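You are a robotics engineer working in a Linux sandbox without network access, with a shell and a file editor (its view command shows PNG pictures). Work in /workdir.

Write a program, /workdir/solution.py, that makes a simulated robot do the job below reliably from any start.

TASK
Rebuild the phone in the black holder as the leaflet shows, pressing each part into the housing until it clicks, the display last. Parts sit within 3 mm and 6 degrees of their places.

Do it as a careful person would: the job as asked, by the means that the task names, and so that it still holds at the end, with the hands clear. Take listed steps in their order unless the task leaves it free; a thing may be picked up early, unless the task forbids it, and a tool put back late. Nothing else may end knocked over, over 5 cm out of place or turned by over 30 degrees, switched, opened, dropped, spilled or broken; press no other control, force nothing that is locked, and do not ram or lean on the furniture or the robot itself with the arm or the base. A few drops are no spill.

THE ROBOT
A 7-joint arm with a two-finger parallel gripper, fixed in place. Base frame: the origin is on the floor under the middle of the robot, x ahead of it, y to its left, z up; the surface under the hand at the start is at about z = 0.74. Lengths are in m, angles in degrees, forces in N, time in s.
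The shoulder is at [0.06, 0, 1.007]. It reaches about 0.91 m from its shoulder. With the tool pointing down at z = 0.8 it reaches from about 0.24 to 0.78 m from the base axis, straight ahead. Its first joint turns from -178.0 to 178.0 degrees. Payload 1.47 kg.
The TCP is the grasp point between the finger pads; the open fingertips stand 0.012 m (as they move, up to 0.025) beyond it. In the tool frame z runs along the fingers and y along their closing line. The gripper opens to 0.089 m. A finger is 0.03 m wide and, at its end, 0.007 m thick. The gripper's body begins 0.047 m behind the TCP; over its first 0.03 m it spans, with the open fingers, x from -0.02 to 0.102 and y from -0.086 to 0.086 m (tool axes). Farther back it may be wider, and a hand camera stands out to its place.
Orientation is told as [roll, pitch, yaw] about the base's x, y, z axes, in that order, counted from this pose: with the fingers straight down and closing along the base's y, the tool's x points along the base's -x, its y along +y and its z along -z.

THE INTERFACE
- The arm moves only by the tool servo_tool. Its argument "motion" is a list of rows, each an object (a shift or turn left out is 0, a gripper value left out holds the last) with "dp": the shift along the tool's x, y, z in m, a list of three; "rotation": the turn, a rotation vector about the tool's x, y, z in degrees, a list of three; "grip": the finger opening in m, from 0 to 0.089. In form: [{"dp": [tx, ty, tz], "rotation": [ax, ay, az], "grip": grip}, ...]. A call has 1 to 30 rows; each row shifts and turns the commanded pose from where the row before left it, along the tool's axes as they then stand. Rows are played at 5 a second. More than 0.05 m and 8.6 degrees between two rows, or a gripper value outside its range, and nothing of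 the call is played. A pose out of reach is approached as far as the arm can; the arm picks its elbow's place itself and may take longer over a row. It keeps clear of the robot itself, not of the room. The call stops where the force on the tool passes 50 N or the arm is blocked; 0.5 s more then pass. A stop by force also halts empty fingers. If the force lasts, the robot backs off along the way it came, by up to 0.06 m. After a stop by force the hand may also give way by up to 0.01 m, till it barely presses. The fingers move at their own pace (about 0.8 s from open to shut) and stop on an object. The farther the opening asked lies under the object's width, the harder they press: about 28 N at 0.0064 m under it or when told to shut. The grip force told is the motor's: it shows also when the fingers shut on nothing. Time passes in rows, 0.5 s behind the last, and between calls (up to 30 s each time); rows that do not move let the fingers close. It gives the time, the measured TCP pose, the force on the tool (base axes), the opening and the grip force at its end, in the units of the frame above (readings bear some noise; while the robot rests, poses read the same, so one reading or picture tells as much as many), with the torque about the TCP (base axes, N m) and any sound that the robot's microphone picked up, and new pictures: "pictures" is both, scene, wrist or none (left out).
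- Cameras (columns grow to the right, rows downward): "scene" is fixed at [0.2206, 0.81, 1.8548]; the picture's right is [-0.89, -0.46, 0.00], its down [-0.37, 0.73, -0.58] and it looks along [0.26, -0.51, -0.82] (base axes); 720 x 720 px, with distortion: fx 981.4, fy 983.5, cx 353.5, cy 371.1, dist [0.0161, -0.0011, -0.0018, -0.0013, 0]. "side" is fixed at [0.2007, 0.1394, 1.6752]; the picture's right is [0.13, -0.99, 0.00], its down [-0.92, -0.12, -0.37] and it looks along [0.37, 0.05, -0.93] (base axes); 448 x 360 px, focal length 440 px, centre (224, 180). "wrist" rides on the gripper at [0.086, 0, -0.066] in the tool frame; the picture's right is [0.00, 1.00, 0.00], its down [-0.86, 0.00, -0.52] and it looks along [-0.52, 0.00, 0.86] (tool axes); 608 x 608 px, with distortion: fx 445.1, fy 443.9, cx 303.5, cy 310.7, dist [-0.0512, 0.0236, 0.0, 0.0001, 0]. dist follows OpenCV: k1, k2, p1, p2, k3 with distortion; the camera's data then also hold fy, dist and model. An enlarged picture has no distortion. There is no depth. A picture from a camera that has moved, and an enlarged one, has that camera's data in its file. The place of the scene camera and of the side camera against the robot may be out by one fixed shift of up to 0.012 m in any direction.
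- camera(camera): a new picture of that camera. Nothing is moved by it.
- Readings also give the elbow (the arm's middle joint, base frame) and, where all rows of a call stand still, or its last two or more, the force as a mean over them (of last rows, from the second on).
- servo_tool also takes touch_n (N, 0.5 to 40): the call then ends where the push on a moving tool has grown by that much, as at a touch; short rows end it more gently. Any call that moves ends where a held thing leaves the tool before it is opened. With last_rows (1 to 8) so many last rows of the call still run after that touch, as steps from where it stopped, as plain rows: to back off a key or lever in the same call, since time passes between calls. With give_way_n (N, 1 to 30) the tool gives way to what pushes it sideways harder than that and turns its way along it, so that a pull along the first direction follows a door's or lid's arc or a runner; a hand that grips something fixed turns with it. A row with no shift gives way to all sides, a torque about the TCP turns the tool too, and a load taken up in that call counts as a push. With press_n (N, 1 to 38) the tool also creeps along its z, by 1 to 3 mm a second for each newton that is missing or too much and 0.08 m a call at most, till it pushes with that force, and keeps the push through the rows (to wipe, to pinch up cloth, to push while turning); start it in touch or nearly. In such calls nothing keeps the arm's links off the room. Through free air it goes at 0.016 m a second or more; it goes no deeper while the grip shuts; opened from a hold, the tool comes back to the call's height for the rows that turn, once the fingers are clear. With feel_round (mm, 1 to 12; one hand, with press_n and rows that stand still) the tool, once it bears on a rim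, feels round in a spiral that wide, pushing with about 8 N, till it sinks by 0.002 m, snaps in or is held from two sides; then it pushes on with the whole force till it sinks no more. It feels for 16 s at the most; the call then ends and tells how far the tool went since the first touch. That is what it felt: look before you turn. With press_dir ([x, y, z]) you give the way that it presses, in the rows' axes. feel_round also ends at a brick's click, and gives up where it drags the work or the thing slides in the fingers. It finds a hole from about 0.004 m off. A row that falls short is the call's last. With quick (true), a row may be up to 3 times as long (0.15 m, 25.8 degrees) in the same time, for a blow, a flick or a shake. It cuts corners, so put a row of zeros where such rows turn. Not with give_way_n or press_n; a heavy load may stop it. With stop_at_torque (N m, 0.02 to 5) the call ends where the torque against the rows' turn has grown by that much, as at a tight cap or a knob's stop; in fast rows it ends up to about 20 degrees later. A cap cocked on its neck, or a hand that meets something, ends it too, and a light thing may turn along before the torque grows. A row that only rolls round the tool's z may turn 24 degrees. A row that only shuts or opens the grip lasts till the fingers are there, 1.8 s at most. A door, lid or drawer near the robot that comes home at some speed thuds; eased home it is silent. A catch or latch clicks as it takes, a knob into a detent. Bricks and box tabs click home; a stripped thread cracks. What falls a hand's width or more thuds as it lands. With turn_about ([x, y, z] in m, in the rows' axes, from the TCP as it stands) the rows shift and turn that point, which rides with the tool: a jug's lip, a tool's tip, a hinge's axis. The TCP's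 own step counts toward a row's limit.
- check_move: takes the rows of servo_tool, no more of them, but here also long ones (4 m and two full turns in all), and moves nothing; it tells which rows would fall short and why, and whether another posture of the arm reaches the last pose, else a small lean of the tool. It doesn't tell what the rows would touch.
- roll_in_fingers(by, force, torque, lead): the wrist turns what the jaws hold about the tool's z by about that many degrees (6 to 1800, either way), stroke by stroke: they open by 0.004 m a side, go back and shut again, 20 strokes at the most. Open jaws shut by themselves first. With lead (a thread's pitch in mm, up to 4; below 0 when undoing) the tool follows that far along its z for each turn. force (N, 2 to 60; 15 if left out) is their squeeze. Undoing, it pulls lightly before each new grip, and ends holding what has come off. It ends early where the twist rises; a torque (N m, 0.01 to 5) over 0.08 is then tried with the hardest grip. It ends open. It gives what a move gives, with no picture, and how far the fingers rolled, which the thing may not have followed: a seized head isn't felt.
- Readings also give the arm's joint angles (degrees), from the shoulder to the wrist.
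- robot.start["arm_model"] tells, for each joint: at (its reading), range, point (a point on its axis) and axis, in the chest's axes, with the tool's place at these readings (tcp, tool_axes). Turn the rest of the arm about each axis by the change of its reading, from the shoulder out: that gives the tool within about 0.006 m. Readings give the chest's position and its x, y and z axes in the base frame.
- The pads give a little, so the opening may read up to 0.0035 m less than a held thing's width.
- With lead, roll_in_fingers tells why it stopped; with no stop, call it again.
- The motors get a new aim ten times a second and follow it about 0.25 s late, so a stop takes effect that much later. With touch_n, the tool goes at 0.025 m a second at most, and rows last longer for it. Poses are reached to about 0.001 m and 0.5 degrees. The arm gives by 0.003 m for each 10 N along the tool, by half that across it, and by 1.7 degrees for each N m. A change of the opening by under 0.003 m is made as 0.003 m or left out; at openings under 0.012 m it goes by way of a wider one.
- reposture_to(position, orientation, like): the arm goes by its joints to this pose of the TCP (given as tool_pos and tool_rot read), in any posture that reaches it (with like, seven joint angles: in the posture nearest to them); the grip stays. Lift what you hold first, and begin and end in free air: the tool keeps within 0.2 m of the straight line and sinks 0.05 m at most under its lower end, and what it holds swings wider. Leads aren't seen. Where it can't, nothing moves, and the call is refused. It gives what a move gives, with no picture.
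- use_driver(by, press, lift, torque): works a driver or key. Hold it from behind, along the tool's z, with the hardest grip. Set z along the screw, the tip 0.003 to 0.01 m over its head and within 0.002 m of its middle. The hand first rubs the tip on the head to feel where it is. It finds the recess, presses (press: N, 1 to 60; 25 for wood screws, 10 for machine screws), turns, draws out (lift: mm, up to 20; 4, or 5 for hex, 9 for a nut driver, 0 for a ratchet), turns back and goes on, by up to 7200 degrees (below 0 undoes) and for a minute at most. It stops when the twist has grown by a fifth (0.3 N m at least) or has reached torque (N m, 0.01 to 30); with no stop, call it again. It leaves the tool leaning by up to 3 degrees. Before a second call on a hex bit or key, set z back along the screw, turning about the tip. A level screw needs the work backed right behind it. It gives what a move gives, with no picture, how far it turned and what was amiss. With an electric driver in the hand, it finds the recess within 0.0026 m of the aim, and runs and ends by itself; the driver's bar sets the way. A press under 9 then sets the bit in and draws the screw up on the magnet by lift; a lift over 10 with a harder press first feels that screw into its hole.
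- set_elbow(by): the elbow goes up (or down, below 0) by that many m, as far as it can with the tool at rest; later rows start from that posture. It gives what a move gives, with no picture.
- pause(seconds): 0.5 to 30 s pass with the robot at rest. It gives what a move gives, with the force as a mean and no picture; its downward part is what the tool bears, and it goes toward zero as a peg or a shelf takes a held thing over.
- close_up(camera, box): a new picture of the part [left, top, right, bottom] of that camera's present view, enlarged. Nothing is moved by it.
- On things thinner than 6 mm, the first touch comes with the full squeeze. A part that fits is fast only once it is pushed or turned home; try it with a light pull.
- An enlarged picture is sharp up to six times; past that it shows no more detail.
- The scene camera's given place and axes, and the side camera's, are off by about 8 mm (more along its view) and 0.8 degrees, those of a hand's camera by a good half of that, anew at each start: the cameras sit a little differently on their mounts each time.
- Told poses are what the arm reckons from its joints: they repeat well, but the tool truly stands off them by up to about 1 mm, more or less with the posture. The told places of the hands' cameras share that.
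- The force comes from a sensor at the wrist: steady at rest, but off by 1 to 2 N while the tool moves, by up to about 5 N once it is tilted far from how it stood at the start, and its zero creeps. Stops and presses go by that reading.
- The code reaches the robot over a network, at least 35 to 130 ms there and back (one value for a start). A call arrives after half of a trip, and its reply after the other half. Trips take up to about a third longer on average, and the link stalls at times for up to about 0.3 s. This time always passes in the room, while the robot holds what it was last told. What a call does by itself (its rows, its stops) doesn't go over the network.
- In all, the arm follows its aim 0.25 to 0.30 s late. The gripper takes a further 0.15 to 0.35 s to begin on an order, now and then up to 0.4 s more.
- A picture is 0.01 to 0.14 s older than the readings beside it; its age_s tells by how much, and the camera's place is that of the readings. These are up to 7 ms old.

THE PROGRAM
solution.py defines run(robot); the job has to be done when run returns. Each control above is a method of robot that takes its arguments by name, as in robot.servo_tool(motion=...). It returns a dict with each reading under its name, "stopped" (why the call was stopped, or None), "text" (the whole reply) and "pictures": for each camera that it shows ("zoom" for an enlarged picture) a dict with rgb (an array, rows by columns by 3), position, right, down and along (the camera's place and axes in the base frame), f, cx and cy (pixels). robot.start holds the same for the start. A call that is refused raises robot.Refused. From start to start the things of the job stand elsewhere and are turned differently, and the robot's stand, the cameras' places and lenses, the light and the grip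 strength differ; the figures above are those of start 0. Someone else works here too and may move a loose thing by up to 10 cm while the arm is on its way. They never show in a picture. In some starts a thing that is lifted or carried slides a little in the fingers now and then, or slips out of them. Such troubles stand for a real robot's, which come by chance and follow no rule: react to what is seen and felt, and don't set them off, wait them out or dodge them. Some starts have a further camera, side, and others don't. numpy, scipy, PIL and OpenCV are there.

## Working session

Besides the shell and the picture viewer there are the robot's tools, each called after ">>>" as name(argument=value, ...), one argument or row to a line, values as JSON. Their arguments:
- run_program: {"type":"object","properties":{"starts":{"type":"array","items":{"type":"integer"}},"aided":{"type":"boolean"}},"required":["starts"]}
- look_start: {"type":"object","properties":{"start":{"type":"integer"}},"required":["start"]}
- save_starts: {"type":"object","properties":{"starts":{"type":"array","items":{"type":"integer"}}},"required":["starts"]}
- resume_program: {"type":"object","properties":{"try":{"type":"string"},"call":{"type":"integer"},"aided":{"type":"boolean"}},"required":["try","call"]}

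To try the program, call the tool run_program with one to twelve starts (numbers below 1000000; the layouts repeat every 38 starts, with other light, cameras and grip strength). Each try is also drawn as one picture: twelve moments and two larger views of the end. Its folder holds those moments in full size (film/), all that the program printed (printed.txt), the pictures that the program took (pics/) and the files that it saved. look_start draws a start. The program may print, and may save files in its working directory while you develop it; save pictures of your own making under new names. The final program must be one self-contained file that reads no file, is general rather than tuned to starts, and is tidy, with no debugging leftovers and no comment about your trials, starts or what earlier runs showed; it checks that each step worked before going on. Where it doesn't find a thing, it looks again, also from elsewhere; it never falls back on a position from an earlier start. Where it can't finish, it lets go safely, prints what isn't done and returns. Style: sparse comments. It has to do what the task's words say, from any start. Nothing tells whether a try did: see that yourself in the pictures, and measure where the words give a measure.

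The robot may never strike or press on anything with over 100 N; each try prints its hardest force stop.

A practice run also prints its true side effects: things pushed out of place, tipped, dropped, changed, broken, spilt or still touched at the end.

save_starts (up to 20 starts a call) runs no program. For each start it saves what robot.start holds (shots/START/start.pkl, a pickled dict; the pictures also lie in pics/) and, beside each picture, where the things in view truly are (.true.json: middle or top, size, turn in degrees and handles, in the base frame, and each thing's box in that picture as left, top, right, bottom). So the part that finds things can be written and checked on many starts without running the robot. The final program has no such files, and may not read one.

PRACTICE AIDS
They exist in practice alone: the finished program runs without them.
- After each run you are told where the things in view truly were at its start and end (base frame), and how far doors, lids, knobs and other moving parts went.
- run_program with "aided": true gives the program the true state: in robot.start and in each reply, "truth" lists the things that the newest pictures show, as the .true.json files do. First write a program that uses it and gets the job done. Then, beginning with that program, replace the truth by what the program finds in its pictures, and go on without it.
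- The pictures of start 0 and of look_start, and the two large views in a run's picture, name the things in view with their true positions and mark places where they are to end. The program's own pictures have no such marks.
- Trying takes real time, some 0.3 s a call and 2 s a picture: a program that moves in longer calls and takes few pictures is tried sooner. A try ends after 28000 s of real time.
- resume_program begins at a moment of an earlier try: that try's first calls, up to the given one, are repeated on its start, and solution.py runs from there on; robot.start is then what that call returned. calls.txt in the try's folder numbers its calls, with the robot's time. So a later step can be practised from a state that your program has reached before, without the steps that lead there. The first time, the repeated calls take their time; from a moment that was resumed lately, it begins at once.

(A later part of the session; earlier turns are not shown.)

```bash
cd /workdir && cat src/a_geom.py src/b_parts.py src/c_view.py
```

```text
"""Rebuilds the phone in its holder. Lengths are in mm, angles in degrees, poses are 4x4 matrices."""
import copy
import itertools
from collections import namedtuple

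import cv2
import numpy as np
from scipy.optimize import least_squares
from scipy.spatial.transform import Rotation


class Trouble(Exception):
    """A step did not work."""


class Lost(Trouble):
    """A search of the whole bench found nothing."""


# ---------------------------------------------------------------- geometry

def shift(x=0.0, y=0.0, z=0.0):
    pose = np.eye(4)
    pose[:3, 3] = x, y, z
    return pose


def turn(x=0.0, y=0.0, z=0.0):
    pose = np.eye(4)
    pose[:3, :3] = cv2.Rodrigues(np.radians([x, y, z], dtype=float))[0]
    return pose


def from_vector(v):
    return shift(*v[:3]) @ turn(*v[3:6])


def to_vector(pose):
    return np.r_[pose[:3, 3], Rotation.from_matrix(pose[:3, :3]).as_rotvec(degrees=True)]


def inv(pose):
    out = np.eye(4)
    out[:3, :3] = pose[:3, :3].T
    out[:3, 3] = -pose[:3, 3] @ pose[:3, :3]
    return out


def apply(pose, points):
    return np.asarray(points, float) @ pose[:3, :3].T + pose[:3, 3]


def norm(v):
    return np.linalg.norm(v, axis=-1)


def wrap(angle, period=360.0):
    return (angle + period / 2) % period - period / 2


def heading(v):
    return np.degrees(np.arctan2(v[1], v[0]))


def yaw_of(pose):
    return heading(pose[:2, 0])


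def tilt_of(pose):
    return np.degrees(np.arccos(min(1.0, abs(pose[2, 2]))))


def lying(x, y, z, yaw):
    return shift(x, y, z) @ turn(z=yaw)


def gap(a, b):
    """Distance and angle between two poses."""
    v = to_vector(inv(a) @ b)
    return norm(v[:3]), norm(v[3:])


def lattice(*axes):
    return np.stack(np.meshgrid(*axes, indexing="ij"), -1).reshape(-1, len(axes)).astype(float)


# ---------------------------------------------------------------- the parts

COLOURS = {
    "black": (30, 30, 32), "grey": (95, 95, 105), "silver": (160, 160, 162), "gold": (190, 150, 35),
    "orange": (175, 85, 15), "green": (15, 85, 40), "navy": (25, 55, 135), "red": (190, 35, 30),
    "lens": (35, 45, 95),
}
# Hue, its spread and the least saturation.
HUES = {"gold": (48, 12, 0.5), "orange": (27, 11, 0.5), "green": (145, 20, 0.55), "navy": (230, 11, 0.45),
        "red": (2, 12, 0.5), "blue": (203, 11, 0.36), "lens": (230, 14, 0.36)}

# A rounded rectangle on a part's top at height z; a pocket also has the height of its rim.
Mark = namedtuple("Mark", "colour x y w h r z rim", defaults=(None,))


def outline(x, y, w, h, r, step):
    """Points and outward normals along a rounded rectangle."""
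    points, normals = [], []
    for k in range(4):
        n = np.array([np.cos(k * np.pi / 2), np.sin(k * np.pi / 2)]).round()
        t = np.array([-n[1], n[0]])
        out, half = abs(n) @ [w / 2, h / 2], abs(t) @ [w / 2, h / 2] - r
        count = int(round(2 * half / step))
        for s in (np.arange(count) + 0.5) / max(count, 1) * 2 - 1:
            points.append(n * out + t * half * s)
            normals.append(n)
        count = int(round(r * np.pi / 2 / step))
        for a in (np.arange(count) + 0.5) / max(count, 1) * np.pi / 2:
            normals.append(n * np.cos(a) + t * np.sin(a))
            points.append(n * (out - r) + t * half + r * normals[-1])
    return np.array(points) + [x, y], np.array(normals)


def outside_by(points, x, y, w, h, r):
    """Signed distance of points from a rounded rectangle."""
    q = abs(points[..., :2] - [x, y]) - [w / 2 - r, h / 2 - r]
    return norm(np.maximum(q, 0)) + np.minimum(q.max(-1), 0) - r


class Part:
    """A part's look. Its frame lies in the middle of its underside, y toward the phone's camera end."""

    def __init__(self, name, size, colour, marks, period=360, use_outline=False, overturned=False):
        self.name, self.colour, self.period, self.overturned = name, colour, period, overturned
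        self.w, self.h, self.thick, self.r = size
        self.marks = [Mark(*m) for m in marks]
        self.radius = np.hypot(self.w, self.h) / 2
        self.big, self.thin = self.h > 60, self.thick < 3
        self.flimsy = self.thin and not self.big
        rows = []
        for i, m in enumerate(self.marks):
            points, normals = outline(*m[1:6], min((m.w + m.h) / 14, 2.0))
            under = [u.colour for u in self.marks[:i] if outside_by(np.array(m[1:3]), *u[1:6]) < 0]
            contrast = np.subtract(COLOURS[(under or [colour])[-1]], COLOURS[m.colour])
            contrast = contrast / norm(contrast) if norm(contrast) > 80 else np.zeros(3)
            rows += [[*p, *n, m.rim or m.z, m.z, *contrast, i] for p, n in zip(points, normals)]
        if use_outline:
            points, normals = outline(0, 0, self.w, self.h, self.r, min((self.w + self.h) / 30, 3.0))
            rows += [[*p, *n, 0.4, self.thick - (0.4 if self.big else 0.12), 0, 0, 0, -1] for p, n in zip(points, normals)]
        # x, y, normal, height seen from outside and from inside, colour step going out (if sure), mark number
        self.edges = np.array(rows)

    def __repr__(self):
        return self.name

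    def extent(self, facing):
        """The size along and across a direction."""
        return (self.h, self.w) if facing % 180 else (self.w, self.h)

    def corners(self, pose, margin=0.0):
        x, y = self.w / 2 + margin, self.h / 2 + margin
        return apply(pose, lattice([-x, x], [-y, y], [0, self.thick]))


HOLDER = Part("holder", (103.3, 175.2, 14.4, 5.8), "black", [
    ("gold", 0, 80, 66.2, 12.2, 0.6, 14),
    *[("silver", x, y, 7.2, 7.2, 3.6, 15.1) for x in (-44, 44) for y in (-80, 80)],
    *[("black", x, y, 2.4, 2.4, 1.2, 16) for x in (-44, 44) for y in (-80, 80)]], use_outline=True)
HOUSING = Part("housing", (60, 128, 5.2, 6), "black", [
    ("silver", 0, 0, 60, 128, 6.1, 5.2), ("black", 0, 0, 56.6, 124.6, 4.4, 5.2),
    ("silver", -11.3, 2.5, 32.66, 82.66, 0.6, 1.2, 3.1), ("silver", 17.7, 2.5, 19.66, 82.66, 0.6, 1.2, 3.1),
    ("silver", -20.5, 55, 10.66, 10.66, 0.6, 1.2, 3.1), ("silver", -1, 55, 20.66, 10.66, 0.6, 1.2, 3.1),
    ("silver", 19.5, 53.5, 14.66, 14.66, 0.6, 1.2, 3.1), ("silver", -21, -51.5, 11.6, 11.6, 5.8, 1.2, 3.1),
    ("silver", -4, -51.5, 16.66, 18.66, 0.6, 1.2, 3.1), ("silver", 17, -51.5, 20.66, 18.66, 0.6, 1.2, 3.1),
    ("black", 19.5, 53.5, 8.9, 8.9, 4.45, 1.2)])
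BOARD = Part("main board", (19, 82, 2.4, 1), "green", [
    ("silver", 0, -33, 13, 11, 0.4, 2.6), ("black", 0, -14, 11, 7, 0.3, 2.5), ("black", 0, -3, 11, 11, 0.3, 2.5),
    ("black", 0, 11.5, 9, 6, 0.3, 2.5), ("black", 0, 28, 12, 5, 0.3, 2.45), ("gold", 0, 28, 10, 1.5, 0.3, 2.45),
    ("gold", 0, 19.75, 5, 4, 1.4, 4.2), ("gold", 0, 36.25, 5, 4, 1.4, 4.2)], use_outline=True)
BATTERY = Part("battery", (32, 82, 4.6, 1.5), "black", [
    ("gold", 0, -36, 30, 8, 0.4, 4.65), ("silver", 0, 5, 13.1, 21.1, 0.4, 4.65)], use_outline=True)
SELFIE = Part("selfie camera", (10, 10, 4.6, 1), "black", [], 90, use_outline=True)
EARPIECE = Part("earpiece", (20, 10, 4.6, 1.5), "grey", [("black", 0, 0, 14, 3.5, 1.7, 4.7)], 180)
CAMERA = Part("main camera", (14, 14, 4.8, 1.5), "silver", [
    ("orange", 0, 0, 11, 11, 0.3, 4.9), ("black", 0, 0, 5, 5, 0.3, 4.9)], 90)
MOTOR = Part("vibration motor", (11, 11, 4.2, 5.5), "gold", [("black", 0, 0, 7.3, 7.3, 3.65, 4.3)], 0)
CHARGER = Part("charging module", (16, 18, 4.2, 1), "navy", [
    ("gold", 0, 5.5, 10, 2, 0.3, 4.3), ("silver", 0, -5.2, 8.4, 7.6, 0.8, 4.3)])
SPEAKER = Part("loudspeaker", (20, 18, 4.6, 1.8), "black", [("silver", 0, 0, 13, 11, 1.8, 4.7)], 180)
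LINK = Part("display link", (15, 9, 2, 0.8), "orange", [("gold", 0, 0, 11, 5, 0.3, 2.1)], 180)
SHIELD = Part("shield can", (16, 26, 2.6, 1), "silver", [
    ("black", x, y, 1.2, 1.2, 0.6, 2.7) for x in (-4, 4) for y in (-9, -3, 3, 9)], 180)
BRACKET = Part("motor bracket", (32, 12, 0.8, 1.6), "silver", [
    ("silver", 0, 0, 13.4, 5.05, 0.2, 0.85), *[("black", x, 0, 2.2, 2.2, 1.1, 0.9) for x in (-13.5, 13.5)]], 180, use_outline=True)
COVER = Part("link cover", (17, 23, 0.8, 1.6), "silver", [
    ("silver", 0, 0, 7.15, 9.7, 0.2, 0.85), *[("black", 0, y, 2.2, 2.2, 1.1, 0.9) for y in (-9, 9)]], 180, use_outline=True)
DISPLAY = Part("display", (60, 128.4, 4.6, 7), "black", [
    ("black", 0, 0.15, 54, 104, 0.4, 4.65), ("red", 24.55, 57.85, 8.05, 9.15, 0.4, 4.7),
    ("silver", 0, 56.4, 12, 1.8, 0.9, 4.7)], use_outline=True)
# The lens shows its colour only while the fingers don't shade it.
SELFIE_IN_LIGHT = Part(SELFIE.name, (10, 10, 4.6, 1), "black", [("lens", 0, 0, 3.8, 3.8, 1.9, 4.9)], 90, use_outline=True)

# The leaflet's order, with each part's place in the housing.
SEATS = {
    BOARD: (17.7, 2.5, 1.2), BATTERY: (-11.3, 2.5, 1.2),
    SELFIE: (-20.5, 55, 1.2), EARPIECE: (-1, 55, 1.2), CAMERA: (19.5, 53.5, 1.2),
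    MOTOR: (-21, -51.5, 1.2), CHARGER: (-4, -51.5, 1.2), SPEAKER: (17, -51.5, 1.2),
    LINK: (17.7, 30.5, 3.6), SHIELD: (17.7, -5.5, 3.6),
    BRACKET: (-11, -51.5, 5.4), COVER: (17.7, 30.5, 5.6),
    DISPLAY: (0, 0, 5.2),
}


def wrong_faces(part):
    """The plain looks of a narrow part that lies upside down or stands on an edge."""
    sizes = [(part.w, part.h, part.thick, part.r)] * (part.w < 40)
    sizes += [(a, part.thick, b, 0.4) for a, b in {(part.w, part.h), (part.h, part.w)} if not (part.thin or part.big)]
    return [Part(f"overturned {part}", size, part.colour, [], 180 * (size[3] < size[0] / 2), use_outline=True, overturned=True)
            for size in sizes]


WRONG_FACES = {part: wrong_faces(part) for part in [HOUSING, *SEATS]}


def assembly(parts):
    """The look of the housing with these parts in it."""
    whole = copy.copy(HOUSING)
    for part in parts:
        x, y, z = SEATS[part]
        bare = outside_by(whole.edges, x, y, part.w, part.h, part.r) > 1.2
        marks = part.edges[part.edges[:, 9] >= 0] + [x, y, 0, 0, z, z, 0, 0, 0, 0]
        whole.edges = np.r_[whole.edges[bare], marks]
        face = Mark(part.colour, 0, 0, part.w, part.h, part.r, part.thick)
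        whole.marks = whole.marks + [m._replace(x=m.x + x, y=m.y + y, z=m.z + z) for m in [face, *part.marks]]
    return whole


# ---------------------------------------------------------------- pictures

class View:
    """A picture with its camera; mount corrects the told place of the camera and gain its colour cast."""

    def __init__(self, picture, mount=np.eye(4), gain=1.0):
        self.rgb = np.ascontiguousarray(np.minimum(picture["rgb"] * gain, 255), np.float32)
        self.told = shift(*np.multiply(picture["position"], 1000.0))
        axes = np.array([picture["right"], picture["down"], picture["along"]], float).T
        self.told[:3, :3] = Rotation.from_matrix(axes).as_matrix()
        self.pose = self.told @ mount
        self.f = np.array([picture["f"], picture.get("fy", picture["f"])], float)
        self.centre = np.array([picture["cx"], picture["cy"]]) - 0.5
        self.dist = picture.get("dist")
        self.clear = np.ones(self.rgb.shape[:2], np.uint8)
        self.blurred = {}

    def project(self, points):
        c = apply(inv(self.pose), points)
        xy = np.clip(c[..., :2] / np.maximum(c[..., 2:], 1.0), -2, 2)
        if self.dist is not None:
            k1, k2, p1, p2, k3 = self.dist
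            x, y = xy[..., 0], xy[..., 1]
            r2 = x * x + y * y
            g = 1 + r2 * (k1 + r2 * (k2 + r2 * k3))
            xy = np.stack([x * g + 2 * p1 * x * y + p2 * (r2 + 2 * x * x), y * g + p1 * (r2 + 2 * y * y) + 2 * p2 * x * y], -1)
        return xy * self.f + self.centre

    def scale_at(self, points):
        """Pixels to the mm."""
        return self.f[0] / np.maximum(apply(inv(self.pose), points)[..., 2], 1.0)

    def at_height(self, pose, z):
        """The pose moved along the line of sight."""
        ray = pose[:3, 3] - self.pose[:3, 3]
        return shift(*ray / ray[2] * (z - pose[2, 3])) @ pose

    def covered(self, corners):
        hull = cv2.convexHull(self.project(corners).round().astype(np.int32))
        return cv2.fillConvexPoly(np.zeros_like(self.clear), hull, 1)

    def hide(self, corners):
        self.clear &= 1 - self.covered(corners)

    def sample(self, uv, blur):
        """Colours at a 2-D array of picture points, and whether they can be seen."""
        blur = max(round(blur * 2) / 2, 0.5)
        if blur not in self.blurred:
            self.blurred[blur] = cv2.GaussianBlur(self.rgb, (0, 0), blur)
        uv = uv.astype(np.float32)
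        return (cv2.remap(self.blurred[blur], uv, None, cv2.INTER_LINEAR, borderMode=cv2.BORDER_REPLICATE),
                cv2.remap(self.clear, uv, None, cv2.INTER_NEAREST) > 0)


Edges = namedtuple("Edges", "view index points found across seen")


def find_edges(view, part, pose, reach):
    """Looks for each of the part's edges within reach of where this pose puts it."""
    e = part.edges
    eye = apply(inv(pose), view.pose[:3, 3])
    points = np.c_[e[:, :2], np.where(((eye[:2] - e[:, :2]) * e[:, 2:4]).sum(1) > 0, e[:, 4], e[:, 5])]
    normals = np.c_[e[:, 2:4], np.zeros(len(e))]
    uv = view.project(apply(pose, points))
    along = view.project(apply(pose, points + 0.1 * np.cross([0, 0, 1], normals))) - uv
    along /= np.maximum(norm(along), 1e-9)[:, None]
    across = along[:, ::-1] * [-1, 1]
    scale = view.scale_at(apply(pose, points))
    half = max(reach * np.median(scale), 3.0)
    offsets = np.linspace(-half, half, 21)
    step = offsets[1] - offsets[0]
    line = uv[:, None] + offsets[:, None] * across[:, None]
    colours, clear = zip(*[view.sample(line + k * max(step, 1.5) * along[:, None], min(max(0.7 * step, 1.0), 3.0)) for k in (-1, 0, 1)])
    slope = np.gradient(np.mean(colours, 0), axis=1) / min(step, 1.4)
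    strength = np.where(e[:, 6:9].any(1, keepdims=True), (slope * e[:, None, 6:9]).sum(-1), norm(slope))
    rows = np.arange(len(e))
    best = np.argmax((strength * clear[1] * (1 - 0.5 * (offsets / half) ** 2))[:, 1:-1], 1) + 1
    before, peak, after = (strength[rows, best + k] for k in (-1, 0, 1))
    exact = offsets[best] + step * np.clip(0.5 * (after - before) / np.maximum(2 * peak - before - after, 1e-6), -1, 1)
    seen = clear[1][:, 6:15].all(1)
    good = seen & (peak > np.minimum(2.5, 0.8 + 0.04 * colours[1].mean((1, 2))))
    found = uv + exact[:, None] * across
    return Edges(view, rows[good], points[good], found[good], (across / scale[:, None])[good], seen)


def misfit(edges, pose):
    return ((edges.view.project(apply(pose, edges.points)) - edges.found) * edges.across).sum(1)


Fit = namedtuple("Fit", "pose agreement visible edges")

# How far a pose may stray from the guess, in the part's axes: three shifts and three turns.
LEVEL = (9, 9, 0.001, 0.001, 0.001, 20)
RAISED = (9, 9, 9, 0.001, 0.001, 20)
TIPPED = (9, 9, 1, 12, 12, 8)
FREE = (9, 9, 9, 20, 20, 20)


def fit_pose(views, part, guess, freedom=LEVEL, reach=1.2):
    """Fits the part's edges to the pictures; agreement is the share of the edges in sight that match."""
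    freedom = np.array(freedom, float)
    if part.period == 0:
        freedom[5] = 0.001
    x = np.zeros(6)
    grain = max(0.06, 0.7 / max(v.scale_at(guess[:3, 3]) for v in views))
    for reach in np.geomspace(reach, 0.35, 3 if reach < 2 else 5):
        edges = [find_edges(v, part, guess @ from_vector(x), reach) for v in views]

        def errors(at):
            return np.concatenate([misfit(e, guess @ from_vector(at)) for e in edges])

        r = errors(x)
        jac = np.stack([(errors(x + d) - r) / 0.01 for d in np.eye(6) * 0.01], 1)
        move = np.zeros(6)
        for spread in np.geomspace(max(reach / 2, grain), max(reach / 6, grain), 6):
            weight = 1 / (1 + ((r + jac @ move) / spread) ** 2) ** 2 / (3 * spread) ** 2
            move = -np.linalg.solve(jac.T * weight @ jac + np.diag(freedom ** -2), jac.T @ (weight * r) + x / freedom ** 2)
        x += move
    seen = sum(e.seen.sum() for e in edges)
    agreement = (abs(errors(x)) < 2 * grain).sum() / max(seen, 1)
    return Fit(guess @ from_vector(x), agreement, seen / len(part.edges) / len(views), edges)


def support(fit):
    return fit.agreement * fit.visible


def grid_on(plane, width, height, scale):
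    """Points of a plane as the pixels of a picture from above."""
    xs = (np.arange(2 * int(width * scale / 2) + 1) - int(width * scale / 2)) / scale
    ys = (np.arange(2 * int(height * scale / 2) + 1) - int(height * scale / 2)) / scale
    x, y = np.meshgrid(xs, -ys)
    return apply(plane, np.stack([x, y, 0 * x], -1))


def from_above(view, plane, width, height, scale):
    points = grid_on(plane, width, height, scale)
    return (*view.sample(view.project(points), 0.4 * view.scale_at(plane[:3, 3]) / scale), points)


def ramp(value, zero, one):
    return np.clip((value - zero) / (one - zero), 0, 1)


def likeness(rgb, scale=1.0):
    """For each colour, how well each pixel shows it. Glare makes black grey and bright colours pale."""
    hue, sat, val = cv2.split(cv2.cvtColor(rgb, cv2.COLOR_RGB2HSV))
    plain = ramp(sat + 0.15 * ramp(abs(hue - 40), 25, 15), 0.40, 0.28)
    around = cv2.morphologyEx(val, cv2.MORPH_CLOSE, np.ones((2 * int(4.5 * scale) + 1,) * 2, np.uint8))
    like = {"black": np.maximum(ramp(val, 140, 70), ramp(val / (around + 1), 0.8, 0.6)) * ramp((sat - 0.2) * val, 14, 5),
            "silver": plain * ramp(val, 60, 85), "grey": plain * ramp(val, 35, 55) * ramp(val, 220, 170)}
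    glare = ramp(val, 180, 255)
    for name, (centre, spread, least) in HUES.items():
        like[name] = (ramp(abs(wrap(hue - centre)) - 9 * glare ** 2, spread + 6, spread)
                      * ramp(sat * (1 + 0.6 * glare), least - 0.14, least) * ramp(val, 25, 45))
    slope = np.hypot(*map(norm, np.gradient(cv2.GaussianBlur(rgb, (0, 0), 0.3 * scale), 1 / scale, axis=(0, 1))))
    like["smooth"] = np.float32(ramp(slope / (val + 25), 0.16, 0.08))
    like["edgeless"] = cv2.erode(like["smooth"], np.ones((2, 2), np.uint8))
    return like


def probes(part, scale):
    """Points on the part for each look that it should have there."""
    points = grid_on(np.eye(4), part.w, part.h, 2 * scale)[..., :2].reshape(-1, 2)
    inside = -outside_by(points, 0, 0, part.w, part.h, part.r)
    areas = {part.colour: inside * scale > 0.7, "smooth": (inside > 1.6) & part.overturned}
    for mark in part.marks:
        distance = outside_by(points, *mark[1:6]) * scale
        areas = {colour: area & (distance > 0.7) for colour, area in areas.items()}
        if min(mark.w, mark.h) * scale > 4.5:
            areas[mark.colour] = areas.get(mark.colour, False) | (distance < -0.7)
    chance = np.random.default_rng(0)
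    return {colour: chance.permutation(points[area])[:60 if colour == part.colour else 30]
            for colour, area in areas.items() if area.sum() > 12}


Sighting = namedtuple("Sighting", "quality pose")


def search(view, part, guess, radius, yaws, scale, count=1, apart=0.6):
    """The poses near the guess that best show the part's colours; apart is how much its outline counts."""
    size = 2 * (radius + part.radius) + 12 / scale
    rgb, clear, points = from_above(view, guess @ shift(z=part.thick), size, size, scale)
    like = {colour: np.where(clear, image, np.float32(0.25)) for colour, image in likeness(rgb, scale).items()}
    areas = probes(part, min(scale, view.scale_at(guess[:3, 3])))
    rim = outline(0, 0, part.w, part.h, part.r, (part.w + part.h) / 16)[0]
    places = apply(inv(guess), points)[..., :2].reshape(-1, 2)
    window = np.ones((int(2 * part.radius * scale),) * 2, np.uint8)
    hopeful = np.min([cv2.dilate(like[colour], window) for colour in areas], 0).ravel() > 0.5
    index = np.union1d(np.flatnonzero(hopeful & (abs(places).max(1) <= radius)), [len(places) // 2])

    def share(colour, offsets, yaw):
        steps = (offsets @ turn(z=yaw)[:2, :2].T * scale).round().astype(int) @ [1, -len(clear)]
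        return sum(like[colour].take(index + step) for step in steps) / len(steps)

    scores = np.array([(1 - apart * share("edgeless", rim, yaw))
                       * np.prod([share(*area, yaw) + 0.01 for area in areas.items()], 0) ** (1 / len(areas)) for yaw in yaws])
    best, hits = scores.max(0), []
    for _ in range(count):
        near = norm(places[index] - places[index[best.argmax()]]) < min(part.w, part.h) / 2
        rows, columns = np.nonzero(scores[:, near] >= best.max() - 0.01)
        yaw = yaws[scores[:, best.argmax()].argmax()]
        yaw += np.median(np.clip(wrap(np.take(yaws, rows) - yaw, part.period or 360), -10, 10))
        hits.append(Sighting(best.max(), guess @ lying(*places[index[near]][columns].mean(0), 0, yaw)))
        best[near] = 0
    return hits


def candidates(view, part, guess, radius, count):
    step = 5 if part.big else 10
    yaws = np.arange(0, max(part.period, 1), step) - part.period // (2 * step) * step
    scale = np.clip(36 / part.radius, 0.6, 2)
    return [hit for hit in search(view, part, guess, radius, yaws, scale, count) if hit.quality > 0.25]


def fit_leaning(view, part, guess, rise):
    """Fits a part that may lean, and lie higher or lower than guessed by about rise, from many first poses."""
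    chance, best = np.random.default_rng(0), Fit(guess, 0, 0, None)
    spread = np.array([1, 1, 0, min(18, 600 / part.h), min(18, 600 / part.w), 2])
    freedom = (*FREE[:2], rise, *FREE[3:])
    for k in range(40 if part.big else 10):
        start = (best.pose if k % 2 else guess) @ from_vector(chance.normal(0, spread / (1 + k % 2)))
        start = view.at_height(start, start[2, 3] + chance.normal(0, rise / (1 + k % 2)))
        fit = fit_pose([view], part, fit_pose([view], part, start, freedom, 3 if part.big else 2).pose, freedom)
        best = max(best, fit, key=support)
        if best.agreement > 0.9 or k > 9 and not 0.3 < best.agreement < 0.75:
            break
    return best


def examine(view, part, guess, freedom, may_lean=True):
    """Fits the part from a rough pose; the quality tells how well both edges and colours match."""

    def merit(fit):
        change = inv(guess) @ fit.pose
        return support(fit) * (1 - min(0.03 * tilt_of(change) * part.big + 0.02 * norm(change[:2, 3]), 0.15))

    scale = min(64 / part.radius, 4)
    pose = search(view, part, guess, 4, np.arange(-6, 7, 2) if part.period else [0], scale)[0].pose
    wide = [fit_pose([view], part, pose, first, 4) for first in (RAISED, freedom) if part.big]
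    fit = max(wide + [fit_pose([view], part, start, freedom) for start in [pose, guess] + [f.pose for f in wide]], key=merit)
    if may_lean and fit.agreement < 0.75 and (freedom != LEVEL or part.thin):
        other = fit_leaning(view, part, pose, freedom[2])
        if merit(other) > merit(fit) and (part.big or other.agreement > 0.85):
            fit = other
    colours = search(view, part, fit.pose, 0, [0], scale, apart=0)[0].quality
    return Sighting(fit.agreement * min(2 * fit.visible, 1) * colours ** 0.3, fit.pose)
```

```bash
cd /workdir && cat src/d_hand.py
```

```text
# ---------------------------------------------------------------- the arm

DOWN = turn(y=180)
SHOULDER = np.array([60.0, 0.0, 1007.0])
FINGER = 14.5  # half a fingertip's width
BODY = lattice([-20, 108], range(-60, 61, 10), [-47])  # the lower edges of the gripper's body


def tip_length(opening):
    """How far the fingertips stand beyond the TCP at this opening."""
    return np.interp(opening, [0, 10, 20, 32, 45, 60, 75, 89], [23.6, 24.4, 24.5, 24.1, 22.8, 20.5, 16.6, 11.6])


def fingertips(pose, opening, wider=0.0):
    """Points on the ends and lower edges of the fingers, from this opening to a wider one."""
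    ys = np.arange(opening / 2 + 1, (opening + wider) / 2 + 8.5, 1.2)
    ends = lattice(np.linspace(-FINGER, FINGER, 21), [*ys, *-ys], [0])
    edges = lattice([-FINGER, FINGER], [*ys, *-ys], range(-16, 0, 2))
    return apply(pose @ shift(z=tip_length(opening)), np.r_[ends, edges])


def lowest(pose, opening):
    half = opening / 2 + 8
    return apply(pose, lattice([-FINGER, FINGER], [-half, half], [tip_length(opening)]))[:, 2].min()


def azimuth(point):
    return heading(point[:2] - SHOULDER[:2])


def lean_of(pose):
    """The turn that takes straight down to the tool's axis."""
    axis = np.cross([0, 0, -1], pose[:3, 2])
    return axis / max(norm(axis), 1e-9) * tilt_of(pose)


def twist_of(pose):
    """The wrist's turn: 0 with the hand camera on the far side, near 180 at the last joint's ends."""
    return wrap(yaw_of(turn(*-lean_of(pose)) @ pose) - azimuth(pose[:3, 3]))


def to_polar(pose):
    point = pose[:3, 3]
    return np.r_[azimuth(point), norm(point[:2] - SHOULDER[:2]), point[2], twist_of(pose), lean_of(pose)]


def from_polar(bearing, radius, z, twist, *lean):
    point = apply(lying(*SHOULDER[:2], z, bearing), [radius, 0, 0])
    return shift(*point) @ turn(*lean) @ turn(z=bearing + twist) @ turn(x=180)


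def strain(pose):
    """A cost that rises toward the ends of the arm's reach and of the wrist's turn, and toward a straight wrist."""
    axis = pose[:3, 2]
    wrist = pose[:3, 3] - 247 * axis - SHOULDER
    across = wrist - wrist @ axis * axis
    wrist -= 76 * across / max(norm(across), 1)
    stretch, twist = norm(wrist), abs(twist_of(pose))
    dip = 0.22 + np.arccos(min((stretch ** 2 + 351 ** 2 - 298 ** 2) / (702 * stretch), 1)) - np.arcsin(wrist[2] / stretch)
    bend = -axis @ np.r_[np.sin(dip) * wrist[:2] / norm(wrist[:2]), np.cos(dip)]
    return (5 * max(stretch - 632, 0) + 150 * max(0.25 - bend, 0)
            + 5 * max(twist + tilt_of(pose) - 163, 0) + 0.05 * max(twist - 100, 0) + 0.002 * twist)


class Hand:
    def __init__(self, robot):
        self.robot = robot
        self.clicks = 0
        self.note(robot.start)
        self.aim, self.free = self.pose.copy(), self.force
        self.chance = np.random.default_rng(0)

    def note(self, reply):
        self.pose = shift(*np.multiply(reply["tool_pos"], 1000.0))
        self.pose[:3, :3] = Rotation.from_euler("xyz", reply["tool_rot"], degrees=True).as_matrix() @ DOWN[:3, :3]
        self.opening = reply["grip_width"] * 1000.0
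        self.squeeze = reply["finger_force"]
        self.tip = lowest(self.pose, self.opening)
        self.force = np.array(reply.get("mean force", reply["ft_force"]), float)
        self.joints = reply["joint angles"]
        self.stopped = reply["stopped"]
        self.clicks += str(reply.get("heard")).count("snap")
        log_reply(self, reply)  #DEV

    def play(self, poses, grip=None, **options):
        """Runs through the poses, one a row. Returns whether it got to the end."""
        if "touch_n" in options:
            self.free = self.force
        for first in range(0, len(poses), 30):
            rows, last = [], self.aim
            for pose in poses[first:first + 30]:
                v = to_vector(inv(last) @ pose)
                rows.append({"dp": (v[:3] / 1000).tolist(), "rotation": v[3:].tolist()})
                last = pose
            if grip is not None and first == 0:
                rows[0]["grip"] = float(np.clip(grip, 0, 88.8)) / 1000
            self.note(self.robot.servo_tool(motion=rows, **options))
            if self.stopped:
                way = last[:3, 3] - self.aim[:3, 3]
                way /= max(norm(way), 1e-9)
                last = shift(*way * (way @ (self.pose[:3, 3] - self.aim[:3, 3]))) @ self.aim
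            off, angle = gap(last, self.pose)
            arrived = off < 2 + 0.8 * norm(self.force) and angle < 1.5 + 0.1 * norm(self.force)
            self.aim = last if arrived and "press_n" not in options else self.pose.copy()
            if self.stopped or off > 6 + 0.8 * norm(self.force) or angle > 5:
                return False
        return True

    def line(self, goal, step=40.0, start=None):
        """Rows toward the goal, round the base and never across the last joint's end."""
        a, b = to_polar(self.aim if start is None else start), to_polar(goal)
        d = b - a
        length = norm([np.radians(d[0]) * max(a[1], b[1]), d[1], d[2]])
        count = int(max(length / step, (abs(d[0] + d[3]) + norm(d[4:])) / 8)) + 1
        return [from_polar(*v) for v in np.linspace(a, b, count + 1)[1:]]

    def move(self, goal, step=40.0, **options):
        return self.play(self.line(goal, step), **options)

    def settle(self, goal, across=1.0, up=1.0, grip=None):
        """Comes to rest at goal. The arm stops a little off by chance, so it steps back and tries again."""
        way, force = self.line(goal, 20), self.force
        for _ in range(10):
            guard = {"touch_n": 8} if goal[2, 3] < self.aim[2, 3] - 4 else {}
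            if not self.play(way + [goal] * 2, grip, **guard) or self.force[2] > force[2] + 4:
                return False
            miss = self.pose[:3, 3] - goal[:3, 3]
            self.aim = self.aim @ from_vector(to_vector(inv(self.aim) @ self.pose) * np.repeat([0.5, 0.25], 3))
            if norm(miss[:2]) < across and abs(miss[2]) < up and gap(goal, self.pose)[1] < 0.6:
                break
            way, grip = [shift(z=2) @ goal @ from_vector(self.chance.uniform(-1, 1, 6) * [1.5, 1.2, 1, 0.7, 0.7, 0.7]), goal], None
        return True

    def grip(self, opening):
        self.play([self.aim] * 3, grip=opening)

    def feel_down(self, distance, force=2):
        """Sinks slowly. Returns whether it touched something."""
        self.move(shift(z=-distance) @ self.aim, 1, touch_n=force)
        return bool(self.stopped)

    def push(self, limit, done):
        """Pushes down ever harder until done() or the limit, easing the sideways force, and lets up again."""
        start = self.aim
        for _ in range(15):
            if done() or norm(self.force) > limit or not self.play([shift(*0.15 * self.force[:2], -3) @ self.aim] * 3):
                break
        log("push", to_vector(inv(start) @ self.pose), self.force, done())  #DEV
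        self.play([start, shift(z=4) @ start])

    def rise(self, distance, step=20):
        self.move(shift(z=distance) @ self.aim, step)

    def come_free(self):
        """Rises, easing away from whatever the fingers rub on, since they would drag it up."""
        for _ in range(3):
            side = (self.force - self.free)[:2]
            if norm(side) > 0.35:
                self.play([shift(*0.7 * side / norm(side), 0.7) @ self.aim] * 3)
                log("eased", side, self.force - self.free)  #DEV
        self.rise(12, 6)

    def raise_elbow(self):
        if abs(self.joints[2]) > 25:
            self.note(self.robot.set_elbow(by=0.2))
            self.aim = self.pose.copy()

    def untangle(self):
        if abs(self.joints[2]) > 75 or abs(self.joints[4]) > 110:
            self.rise(max(SHOULDER[2] - 60 - self.aim[2, 3], 0), 40)
            self.face(azimuth(self.pose[:3, 3]))

    def face(self, bearing):
        """Takes up a plain posture, elbow up, high over the table."""
        goal = from_polar(bearing, 400, SHOULDER[2] + 50, 0, 0, 0, 0)
        angles = Rotation.from_matrix((goal @ DOWN)[:3, :3]).as_euler("xyz", degrees=True)
        self.note(self.robot.reposture_to(position=(goal[:3, 3] / 1000).tolist(), orientation=angles.tolist(),
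                                          like=[float(bearing), 10, 0, 100, 0, 70, 0]))
        self.aim = goal
```

```bash
cd /workdir && cat src/e_bench.py
```

```text
# ---------------------------------------------------------------- the bench

# Something that stands on the table: the pose of its top and its size.
Block = namedtuple("Block", "pose w h")
PLATE_HEIGHT, POST_HEIGHT, TRAY_HEIGHT, PEDESTAL_HEIGHT, TRAVEL_HEIGHT = 14, 20.6, 4, 12, 42
PLATE_TINT = (0.9, 1.0, 1.1)
HOLDER_SHAPE = [(0, 0, PLATE_HEIGHT, HOLDER.w, HOLDER.h), *[(0, y, POST_HEIGHT, 22, 6) for y in (-67, 67)],
                *[(x, y, POST_HEIGHT, 6, 19) for x in (-33, 33) for y in (-30.5, 30.5)]]
HOUSING_SHAPE = [(0, 0, 3.1, 60, 128), *[(x, 0, 5.2, 1.7, 128) for x in (-29.15, 29.15)],
                 *[(0, y, 5.2, 60, 1.7) for y in (-63.15, 63.15)]]


def level(pose):
    return lying(*pose[:3, 3], yaw_of(pose))


def block_of(part, pose):
    return Block(lying(*pose[:2, 3], part.corners(pose)[:, 2].max(), yaw_of(pose)), part.w, part.h)


def block_round(points, z):
    (x, y), (w, h), yaw = cv2.minAreaRect(np.float32(points[:, :2]))
    return Block(lying(x, y, z, yaw), w, h)


def corners_of(block):
    return apply(block.pose, lattice([-block.w / 2, block.w / 2], [-block.h / 2, block.h / 2], [0]))


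def beyond(block, points):
    return outside_by(apply(inv(block.pose), points), 0, 0, block.w, block.h, 0)


def blobs(mask, thinnest, least):
    """The connected areas of a mask, the largest first."""
    mask = cv2.morphologyEx(np.uint8(mask), cv2.MORPH_OPEN, np.ones((thinnest, thinnest), np.uint8))
    labels = cv2.connectedComponents(mask)[1]
    sizes = np.bincount(labels.ravel())
    return [labels == k for k in np.argsort(-sizes) if k and sizes[k] > least]


def blue_areas(view, plane, size, scale):
    rgb, clear, points = from_above(view, plane, size, size, scale)
    blue = (likeness(rgb)["blue"] > 0.7) & clear & (rgb[..., 2] > 85) & (norm(points[..., :2] - SHOULDER[:2]) < 920)
    return [points[area] for area in blobs(blue, int(10 * scale), 4000 * scale ** 2)]


class Bench:
    """What the robot has seen of the table, and the safe ways over it."""

    def __init__(self, robot, hand):
        self.robot, self.hand = robot, hand
        self.lens = View(robot.start["pictures"]["wrist"])
        self.camera = inv(hand.pose) @ self.lens.told
        self.mount, self.gain = np.eye(4), np.ones(3)
        self.table, self.doubt = 740.0, 4.0
        self.holder = self.phone = self.overview = self.hint = None
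        self.unknown = np.zeros((600, 600))
        self.trays, self.pedestals, self.unnamed, self.tried, self.fitted, self.places = [], [], [], [], [], {}

    # ------------------------------------------------------------ getting about

    def blocks(self, without=None):
        blocks = self.trays + self.pedestals + self.unnamed
        blocks += [block_of(part, pose) for part, pose in self.places.items() if part is not without]
        for part in self.fitted * (self.phone is not None):
            blocks.append(block_of(part, self.seat(part)))
            blocks += [Block(self.seat(part) @ shift(m.x, m.y, m.z), m.w, m.h) for m in part.marks if m.z > part.thick + 1]
        for pose, shape in ((self.holder, HOLDER_SHAPE), (self.phone, HOUSING_SHAPE)):
            blocks += [Block(pose @ shift(x, y, z), w, h) for x, y, z, w, h in shape if pose is not None]
        return blocks

    def ground(self, points, without=None):
        return np.max([np.where(beyond(block, points) < 0.5, block.pose[2, 3], self.table) for block in self.blocks(without)], 0)

    def floor(self, part, pose, which=max):
        """The height of what is known to be under the middle of a part."""
        return which(self.ground(apply(pose, lattice([-2, 2], [-2, 2], [0])), part))

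    def could_lie(self, part, pose):
        """Whether a part that seems to be at this pose is neither sunk in nor afloat."""
        doubt = 4 + norm(pose[:3, 3] - self.lens.pose[:3, 3]) / 100
        highest = max(self.floor(part, pose), self.table + PEDESTAL_HEIGHT) + 4
        return part.big or self.floor(part, pose, min) - doubt < pose[2, 3] < highest + doubt

    def relief(self, pose, without, reach=80):
        """A quick way to tell how far points near this pose would sink into the ground."""
        corner, steps = pose[:3, 3] - reach, range(2 * reach + 1)
        heights = self.ground(corner + lattice(steps, steps, [0]), without).reshape(len(steps), -1)
        return lambda points: (heights[tuple(np.clip(np.rint(points - corner).astype(int), 0, 2 * reach).T[:2])] - points[:, 2]).max()

    def seat(self, part):
        phone = self.holder @ shift(z=PLATE_HEIGHT) if self.phone is None else self.phone
        return phone @ shift(*SEATS.get(part, ()))

    def clear_patch(self, radius):
        options = []
        for spot in apply(self.holder, lattice(range(-160, 161, 20), range(-260, -79, 20), [0])):
            rgb, clear, points = from_above(self.overview, shift(*spot), 2 * radius, 2 * radius, 0.3)
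            near = norm(points - spot) < radius
            cost = rgb[near].std(0).mean() + 30 * (1 - clear[near].mean()) + 20 * (self.ground(points[near]).max() - self.table)
            cost += 0.1 * norm(spot - self.holder[:3, 3]) + 0.1 * max(420 - norm(spot[:2] - SHOULDER[:2]), 0)
            options.append((cost, tuple(spot)))
        return min(options)[1]

    def chart(self):
        """Maps how far each point lies beyond the holder and the trays, where tall things may stand."""
        known = np.zeros((600, 600), np.uint8)
        for block in self.trays + [block_of(HOLDER, self.holder)]:
            cv2.fillConvexPoly(known, cv2.convexHull(np.int32(np.r_[corners_of(block), [SHOULDER]][:, :2] / 4 + 300)), 1)
        known = cv2.morphologyEx(known, cv2.MORPH_CLOSE, cv2.getStructuringElement(cv2.MORPH_ELLIPSE, (45, 45)))
        self.unknown = 4 * cv2.distanceTransform(1 - known, cv2.DIST_L2, 5)

    def remoteness(self, points):
        columns, rows = np.int32(points[..., :2] / 4 + 300).T
        return self.unknown[rows, columns]

    def overhang(self, pose, opening):
        """How much higher the gripper's body would have to be to clear a leaning leaflet wherever it stood."""
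        half = 48 + opening / 2
        body = apply(pose, [*lattice([-25, 25], [-half, half], [-47]), (108, -50, -47), (108, 50, -47), (-50, 0, -250)])
        return max((self.table + np.minimum(2 * self.remoteness(body), 290) - body[:, 2]).max(), 0.0)

    def drawn_back(self, pose, opening):
        for _ in range(30):
            if self.overhang(pose, opening):
                way = apply(self.holder, [0, -120, 0])[:2] - pose[:2, 3]
                pose = shift(*way * 12 / max(norm(way), 12)) @ pose
        return pose

    def go(self, goal, grip=None, load=None):
        """Travels over the parts to the goal, slowly and low with a load (its corners); beyond the known area it feels its way."""
        hand = self.hand
        opening = max(hand.opening, grip or 0)
        if load is None:
            hand.untangle()
            step, height, load = 40, self.table + TRAVEL_HEIGHT, [(0, 0, tip_length(20))]
        else:
            step, height = 25, max(block.pose[2, 3] for block in self.blocks()) + 7

        def raised(pose):
            low = min(lowest(pose, hand.opening), apply(pose, load)[:, 2].min())
            return shift(z=max(height + min(self.overhang(pose, opening), 30) - low, 0)) @ pose

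        ends = [raised(hand.aim), raised(goal)]
        inner = [self.drawn_back(pose, opening) for pose in ends]
        stops = [hand.aim, ends[0], inner[0]] + [raised(self.drawn_back(pose, opening)) for pose in hand.line(inner[1], step - 1, inner[0])]
        legs = [hand.line(b, step, a) for a, b in zip(stops, stops[1:])]
        done = gap(hand.aim, ends[0])[0] < 0.1 or hand.play(legs[0])
        done = done and hand.play(sum(legs[1:], []), grip)
        hand.raise_elbow()
        if done and inner[1] is not ends[1]:
            done = hand.play(hand.line(ends[1], 5) + hand.line(goal, 5, ends[1]), touch_n=6)
        if not (done and hand.settle(goal, 1.5, 1.5)):
            raise Trouble("the hand did not get where it was going")

    # ------------------------------------------------------------ looking

    def look(self, points):
        """A picture from the hand, enlarged to these points, with the fingers masked."""
        hand = self.hand
        self.lens.pose = hand.pose @ self.camera @ self.mount
        size = len(self.lens.rgb)
        uv = np.clip(self.lens.project(points), 0, size)
        side = int(np.clip(np.ptp(uv, axis=0).max(), size / 6 + 1, size))
        left, top = np.clip((uv.min(0) + uv.max(0) - side) / 2, 0, size - side).astype(int).tolist()
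        reply = self.robot.close_up(camera="wrist", box=[left, top, left + side, top + side])
        view = View(reply["pictures"]["zoom"], self.mount, self.gain)
        tip, half = tip_length(hand.opening), hand.opening / 2
        doubt = self.doubt
        for sign in (-1, 1):
            view.hide(apply(hand.pose, lattice([-16 - doubt, 16 + doubt], [sign * (half - doubt), sign * (half + 10 + doubt)], [tip - 40, tip + doubt])))
            view.hide(apply(hand.pose, lattice([-14, 20 + doubt], [sign * half, sign * (half + 20 + doubt)], [tip - 80, tip - 20])))
            view.hide(apply(hand.pose, lattice([-14, 22 + doubt], [sign * half, sign * (half + 45)], [tip - 80, tip - 45])))
        log_view(view, reply)  #DEV
        return view

    def aim_camera(self, point, distance, twist, lean):
        """Goes where the hand camera has the point at this distance, a little above the picture's middle."""
        bearing = azimuth(point)
        pose = from_polar(bearing, 0, 0, twist, *apply(turn(z=bearing), [0, -lean, 0]))
        pose = shift(*point - apply(pose @ self.camera, [0, -0.1 * distance, distance])) @ pose
        while strain(pose) > 10 and to_polar(pose)[1] > 400:
            pose = from_polar(*to_polar(pose) - 10 * np.eye(7)[1])
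        self.go(self.drawn_back(pose, 89), grip=89)

    def overlook(self, point, height=450):
        """Looks straight down on the point."""
        radius = np.clip(norm(point[:2] - SHOULDER[:2]), 430, 800)
        self.aim_camera(apply(lying(*SHOULDER[:2], self.table, azimuth(point)), [radius, 0, 0]), height, 0, 28)

    def look_round(self, point, radius):
        return self.look(lattice([-radius, 0, radius], [-radius, 0, radius], [0]) @ turn(z=azimuth(point))[:3, :3].T + [*point[:2], self.table])

    def sight(self, part, guess, radius, freedom=None, least=0.35):
        """The pose of the part if a new picture shows it within radius of the guess, else None."""
        freedom = freedom or (FREE if part.big else RAISED)
        part = assembly(self.fitted) if part is HOUSING else part
        view = self.look(part.corners(guess, radius + 3))
        log_case("sight", (part.name, part.w, part.thick, len(part.marks)), guess, radius, freedom)  #DEV
        may_lean = freedom in (FREE, TIPPED) or self.ground(part.corners(guess, 4), part).max() > self.table
        found = [examine(view, part, guess, freedom, may_lean)]
        if found[0].quality < (0.7 if part.big else 0.87) and radius > 4:
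            others = [hit.pose for hit in candidates(view, part, level(guess), radius, 2)]
            found += [examine(view, part, pose, freedom, may_lean) for pose in others + [found[0].pose @ turn(z=180)] * part.big]
        log("sight", part, [(round(float(f.quality), 2), to_vector(inv(guess) @ f.pose)) for f in found])  #DEV
        found = [f for f in found if f.quality > least and abs(f.pose[2, 3] - guess[2, 3]) < 30]
        return max(found, key=lambda f: f.quality).pose if found else None

    def from_afar(self, part):
        return assembly(self.fitted) if part is HOUSING else SELFIE_IN_LIGHT if part is SELFIE else part

    def scan(self, point, radius, parts, within=None):
        """Searches round the point for the parts that are missing, and checks each find in an enlarged picture."""
        view = self.look_round(point, radius)
        if within:
            view.clear &= view.covered(corners_of(within))
            for part, pose in self.places.items():
                view.hide(part.corners(pose, 3))
        for part, pose in self.finds(view, point, radius, parts, 0.5):
            self.places[part] = pose
            view.hide(part.corners(pose, 3))
        return view

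    def finds(self, view, point, radius, parts, least):
        plane = lying(*point[:2], self.table + PEDESTAL_HEIGHT - 2, yaw_of(self.holder))
        log_case("scan", [p.name for p in parts], plane, radius)  #DEV
        hits = [(*hit, part) for part in parts if part not in self.places
                for hit in candidates(view, self.from_afar(part), plane, radius, 2 if part.big else 6)]
        for score, guess, part in sorted(hits, key=lambda hit: -hit[0]):
            look = self.from_afar(part)
            if part not in self.places and score > least:
                floor = self.floor(part, guess)
                if floor > guess[2, 3] or floor == self.table and not part.big:
                    guess = view.at_height(guess, floor)
                pose = self.sight(look, guess, 5, least=0.72 if look.overturned else 0.6)
                if pose is not None and self.could_lie(part, pose) and not (part.overturned and self.is_known(view, part, pose)):
                    yield part, pose

    def is_known(self, view, face, pose):
        """Whether a plain face that seems to be at this pose is only a known patch of its colour."""
        things = {HOLDER: self.holder, **self.places, **{part: self.seat(part) for part in self.fitted}}.items()
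        patches = [Block(at @ shift(m.x, m.y, m.z), m.w, m.h) for part, at in things for m in part.marks if m.colour == face.colour]
        patches += [block_of(part, at) for part, at in things if part.colour == face.colour]
        patches += [Block(self.holder @ shift(x, y, z), w + 4, h + 4) for x, y, z, w, h in HOLDER_SHAPE]
        top = pose @ shift(z=face.thick)
        return any(beyond(patch, view.at_height(top, patch.pose[2, 3])[:3, 3]) < 0 for patch in patches if patch.h < 2 * face.radius + 15)

    def is_on_table(self, face, pose, spot):
        """Tells a stray part from its picture on the leaflet by a look from another side, and returns over the spot."""
        if self.remoteness(pose[:3, 3]) < 25:
            return True
        self.aim_camera(pose[:3, 3], 400, 0, 48)
        seen = self.sight(self.from_afar(face), pose, 4, least=0.55)
        self.overlook(spot)
        return seen is not None

    def is_upright(self, part, pose):
        """Whether a part whose outline was found at this pose shows its marks after all."""
        look = self.from_afar(part)
        return any(self.sight(look, pose @ turn(z=yaw), 4, FREE, 0.6) is not None for yaw in (0, 180))

    def lose(self, part):
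        self.hint = self.places.pop(part)[:3, 3]

    def locate(self, part):
        """Returns the part, or its wrong face if it has turned over. A missing one is sought all over the bench."""
        faces = WRONG_FACES[part]
        for face in [part, *faces]:
            if face in self.places:
                return face
        first = [tray.pose[:3, 3] for tray in self.trays] if self.hint is None else [self.hint]
        around = apply(self.holder, lattice([-400, -200, 0, 200, 400], [-200, 0, 200], [0]))
        for spot in first + sorted(around, key=lambda spot: norm(spot - [*first, self.holder[:3, 3]][0])):
            self.overlook(spot)
            radius = 280 if part.big else 150
            view = self.look_round(spot, radius)
            finds = [self.finds(view, spot, radius, [face], 0.7 if face.overturned else 0.25) for face in [part, *faces]]
            for face, pose in itertools.chain(*finds):
                # A plain face is easily mistaken, so each find is tried only twice.
                fresh = face is part or sum(norm(pose[:2, 3] - point) < 4 for point in self.tried) < 2
                if fresh and self.is_on_table(face, pose, spot):
                    if face in faces[:1] and self.is_upright(part, pose):
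                        face = part
                    self.places[face] = pose
                    self.tried.append(pose[:2, 3])
                    self.unnamed = [block for block in self.unnamed if beyond(block, pose[:3, 3]) > face.radius]
                    log("found", face, face.thick, to_vector(pose))  #DEV
                    return face
        self.tried = []
        raise Lost(f"the {part} is nowhere to be seen")

    # ------------------------------------------------------------ the first survey

    def find_holder(self):
        areas = blue_areas(View(self.robot.start["pictures"]["scene"]), shift(300, 0, self.table), 1800, 0.4)
        spots = [np.concatenate(areas).mean(0)] if areas else []
        spots += [apply(lying(*SHOULDER[:2], 0, bearing), [560, 0, 0]) for bearing in (0, 35, -35, -70, 70, -105, 105)]
        for spot in spots:
            self.hand.face(azimuth(spot))
            self.overlook(spot + apply(turn(z=azimuth(spot)), [40, 0, 0]), 480)
            self.overview = self.look_round(spot, 500)
            for hit in candidates(self.overview, HOLDER, lying(*spot[:2], self.table, 0), 280, 2):
                self.holder = self.sight(HOLDER, hit.pose, 10)
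                if self.holder is not None:
                    return
        raise Trouble("the holder is nowhere to be seen")

    def calibrate(self):
        """Finds how the camera sits on the hand and its colour cast, from views of the holder and one touch of its plate."""
        hand, shots, casts, touches = self.hand, [], [], []

        def errors(x):
            mount, holder = from_vector(x[:6]), lying(*x[6:])
            off = [to_vector(inv(holder) @ told @ mount @ seen) / np.repeat([0.4, 0.2], 3) for told, seen in shots]
            height = [((shots[k][0] @ mount @ shots[k][1])[2, 3] + PLATE_HEIGHT - z) / 0.05 for k, z in touches]
            return np.r_[np.ravel(off), height, x[:6] / np.repeat([6, 0.7], 3)]

        def shoot():
            view = self.look(HOLDER.corners(self.holder, 15))
            guesses = [hit.pose for hit in search(view, HOLDER, level(self.holder), 25, [-3, 0, 3], 0.6)] + [self.holder]
            best = max((examine(view, HOLDER, guess, FREE) for guess in guesses), key=lambda f: f.quality)
            if best.quality > 0.6:
                shots.append((view.told, inv(view.pose) @ best.pose))
                rgb, clear, _ = from_above(view, best.pose @ shift(z=PLATE_HEIGHT), 90, 130, 0.5)
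                casts.append((np.median(rgb[clear], 0) + 1) / self.gain / PLATE_TINT)
            log("shot", best.quality, to_vector(best.pose))  #DEV
            return best.quality > 0.6

        def solve():
            x = least_squares(errors, np.r_[to_vector(self.mount), self.holder[:3, 3], yaw_of(self.holder)], loss="soft_l1").x
            self.mount, self.holder = from_vector(x[:6]), lying(*x[6:])
            self.gain = np.mean(casts) / np.mean(casts, 0)
            log("gain", self.gain)  #DEV
            log("mount", x, errors(x)[:-6])  #DEV

        for twist, lean, distance in ((0, 25, 260), (-95, 0, 230), (95, 0, 230), (60, 0, 260), (-60, 0, 260), (0, 10, 300)):
            if len(shots) < 3:
                self.aim_camera(self.holder[:3, 3], distance, twist, lean)
                if shoot():
                    solve()
        self.table = self.holder[2, 3]
        self.scan(self.holder[:3, 3], 110, [BATTERY])
        spots = [self.holder @ lying(0, y, PLATE_HEIGHT + tip_length(0), 90) @ turn(x=180) for y in (0, -20, -40, 20)]
        for pose in sorted(spots, key=lambda p: self.ground(fingertips(p, 0, 10)).max()):
            self.go(shift(z=22) @ pose, grip=0)
            hand.move(shift(z=6) @ pose, 3, touch_n=3)
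            touched = hand.stopped or hand.feel_down(14)
            tip = hand.tip
            hand.rise(8)
            hand.grip(89)
            if touched and abs(tip - lowest(pose, 0)) < 4 and shoot():
                touches.append((len(shots) - 1, tip))
                break
        if len(shots) < 4 or not touches:
            raise Trouble("the hand camera could not be calibrated")
        solve()
        self.table, self.doubt = self.holder[2, 3], 0.4

    def survey_tray(self, point):
        self.overlook(point)
        view = self.scan(point, 310, [HOUSING, BOARD, BATTERY, DISPLAY])
        plane = shift(*point[:2], self.table + TRAY_HEIGHT)
        areas = blue_areas(view, plane, 560, 0.6)
        if not areas:
            return
        tray = block_round(min(areas, key=lambda area: norm(area.mean(0) - point)), plane[2, 3])
        self.trays.append(tray)
        view = self.scan(tray.pose[:3, 3], 165, [part for part in SEATS if not part.big], tray)
        rgb, clear, points = from_above(view, tray.pose @ shift(z=10), tray.w - 16, tray.h - 16, 1)
        other = clear & (likeness(rgb)["blue"] < 0.2)
        self.unnamed += [block_round(points[area], self.table + PEDESTAL_HEIGHT + 3) for area in blobs(other, 3, 30)]
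        log("tray", to_vector(tray.pose), tray[1:], [(to_vector(b.pose), b[1:]) for b in self.unnamed])  #DEV

    def survey(self):
        self.find_holder()
        self.calibrate()
        self.overview.pose = self.overview.told @ self.mount
        for area in blue_areas(self.overview, self.holder @ shift(z=TRAY_HEIGHT), 900, 0.5)[:2]:
            self.survey_tray(area.mean(0))
        if HOUSING in self.places:
            # The battery's pedestal stands beside the housing; when bare it is blue on blue.
            self.pedestals.append(Block(level(self.places[HOUSING]) @ shift(-84.5, 8), 31, 80))
        self.chart()
        log("places", {part: to_vector(pose) for part, pose in self.places.items()})  #DEV
```

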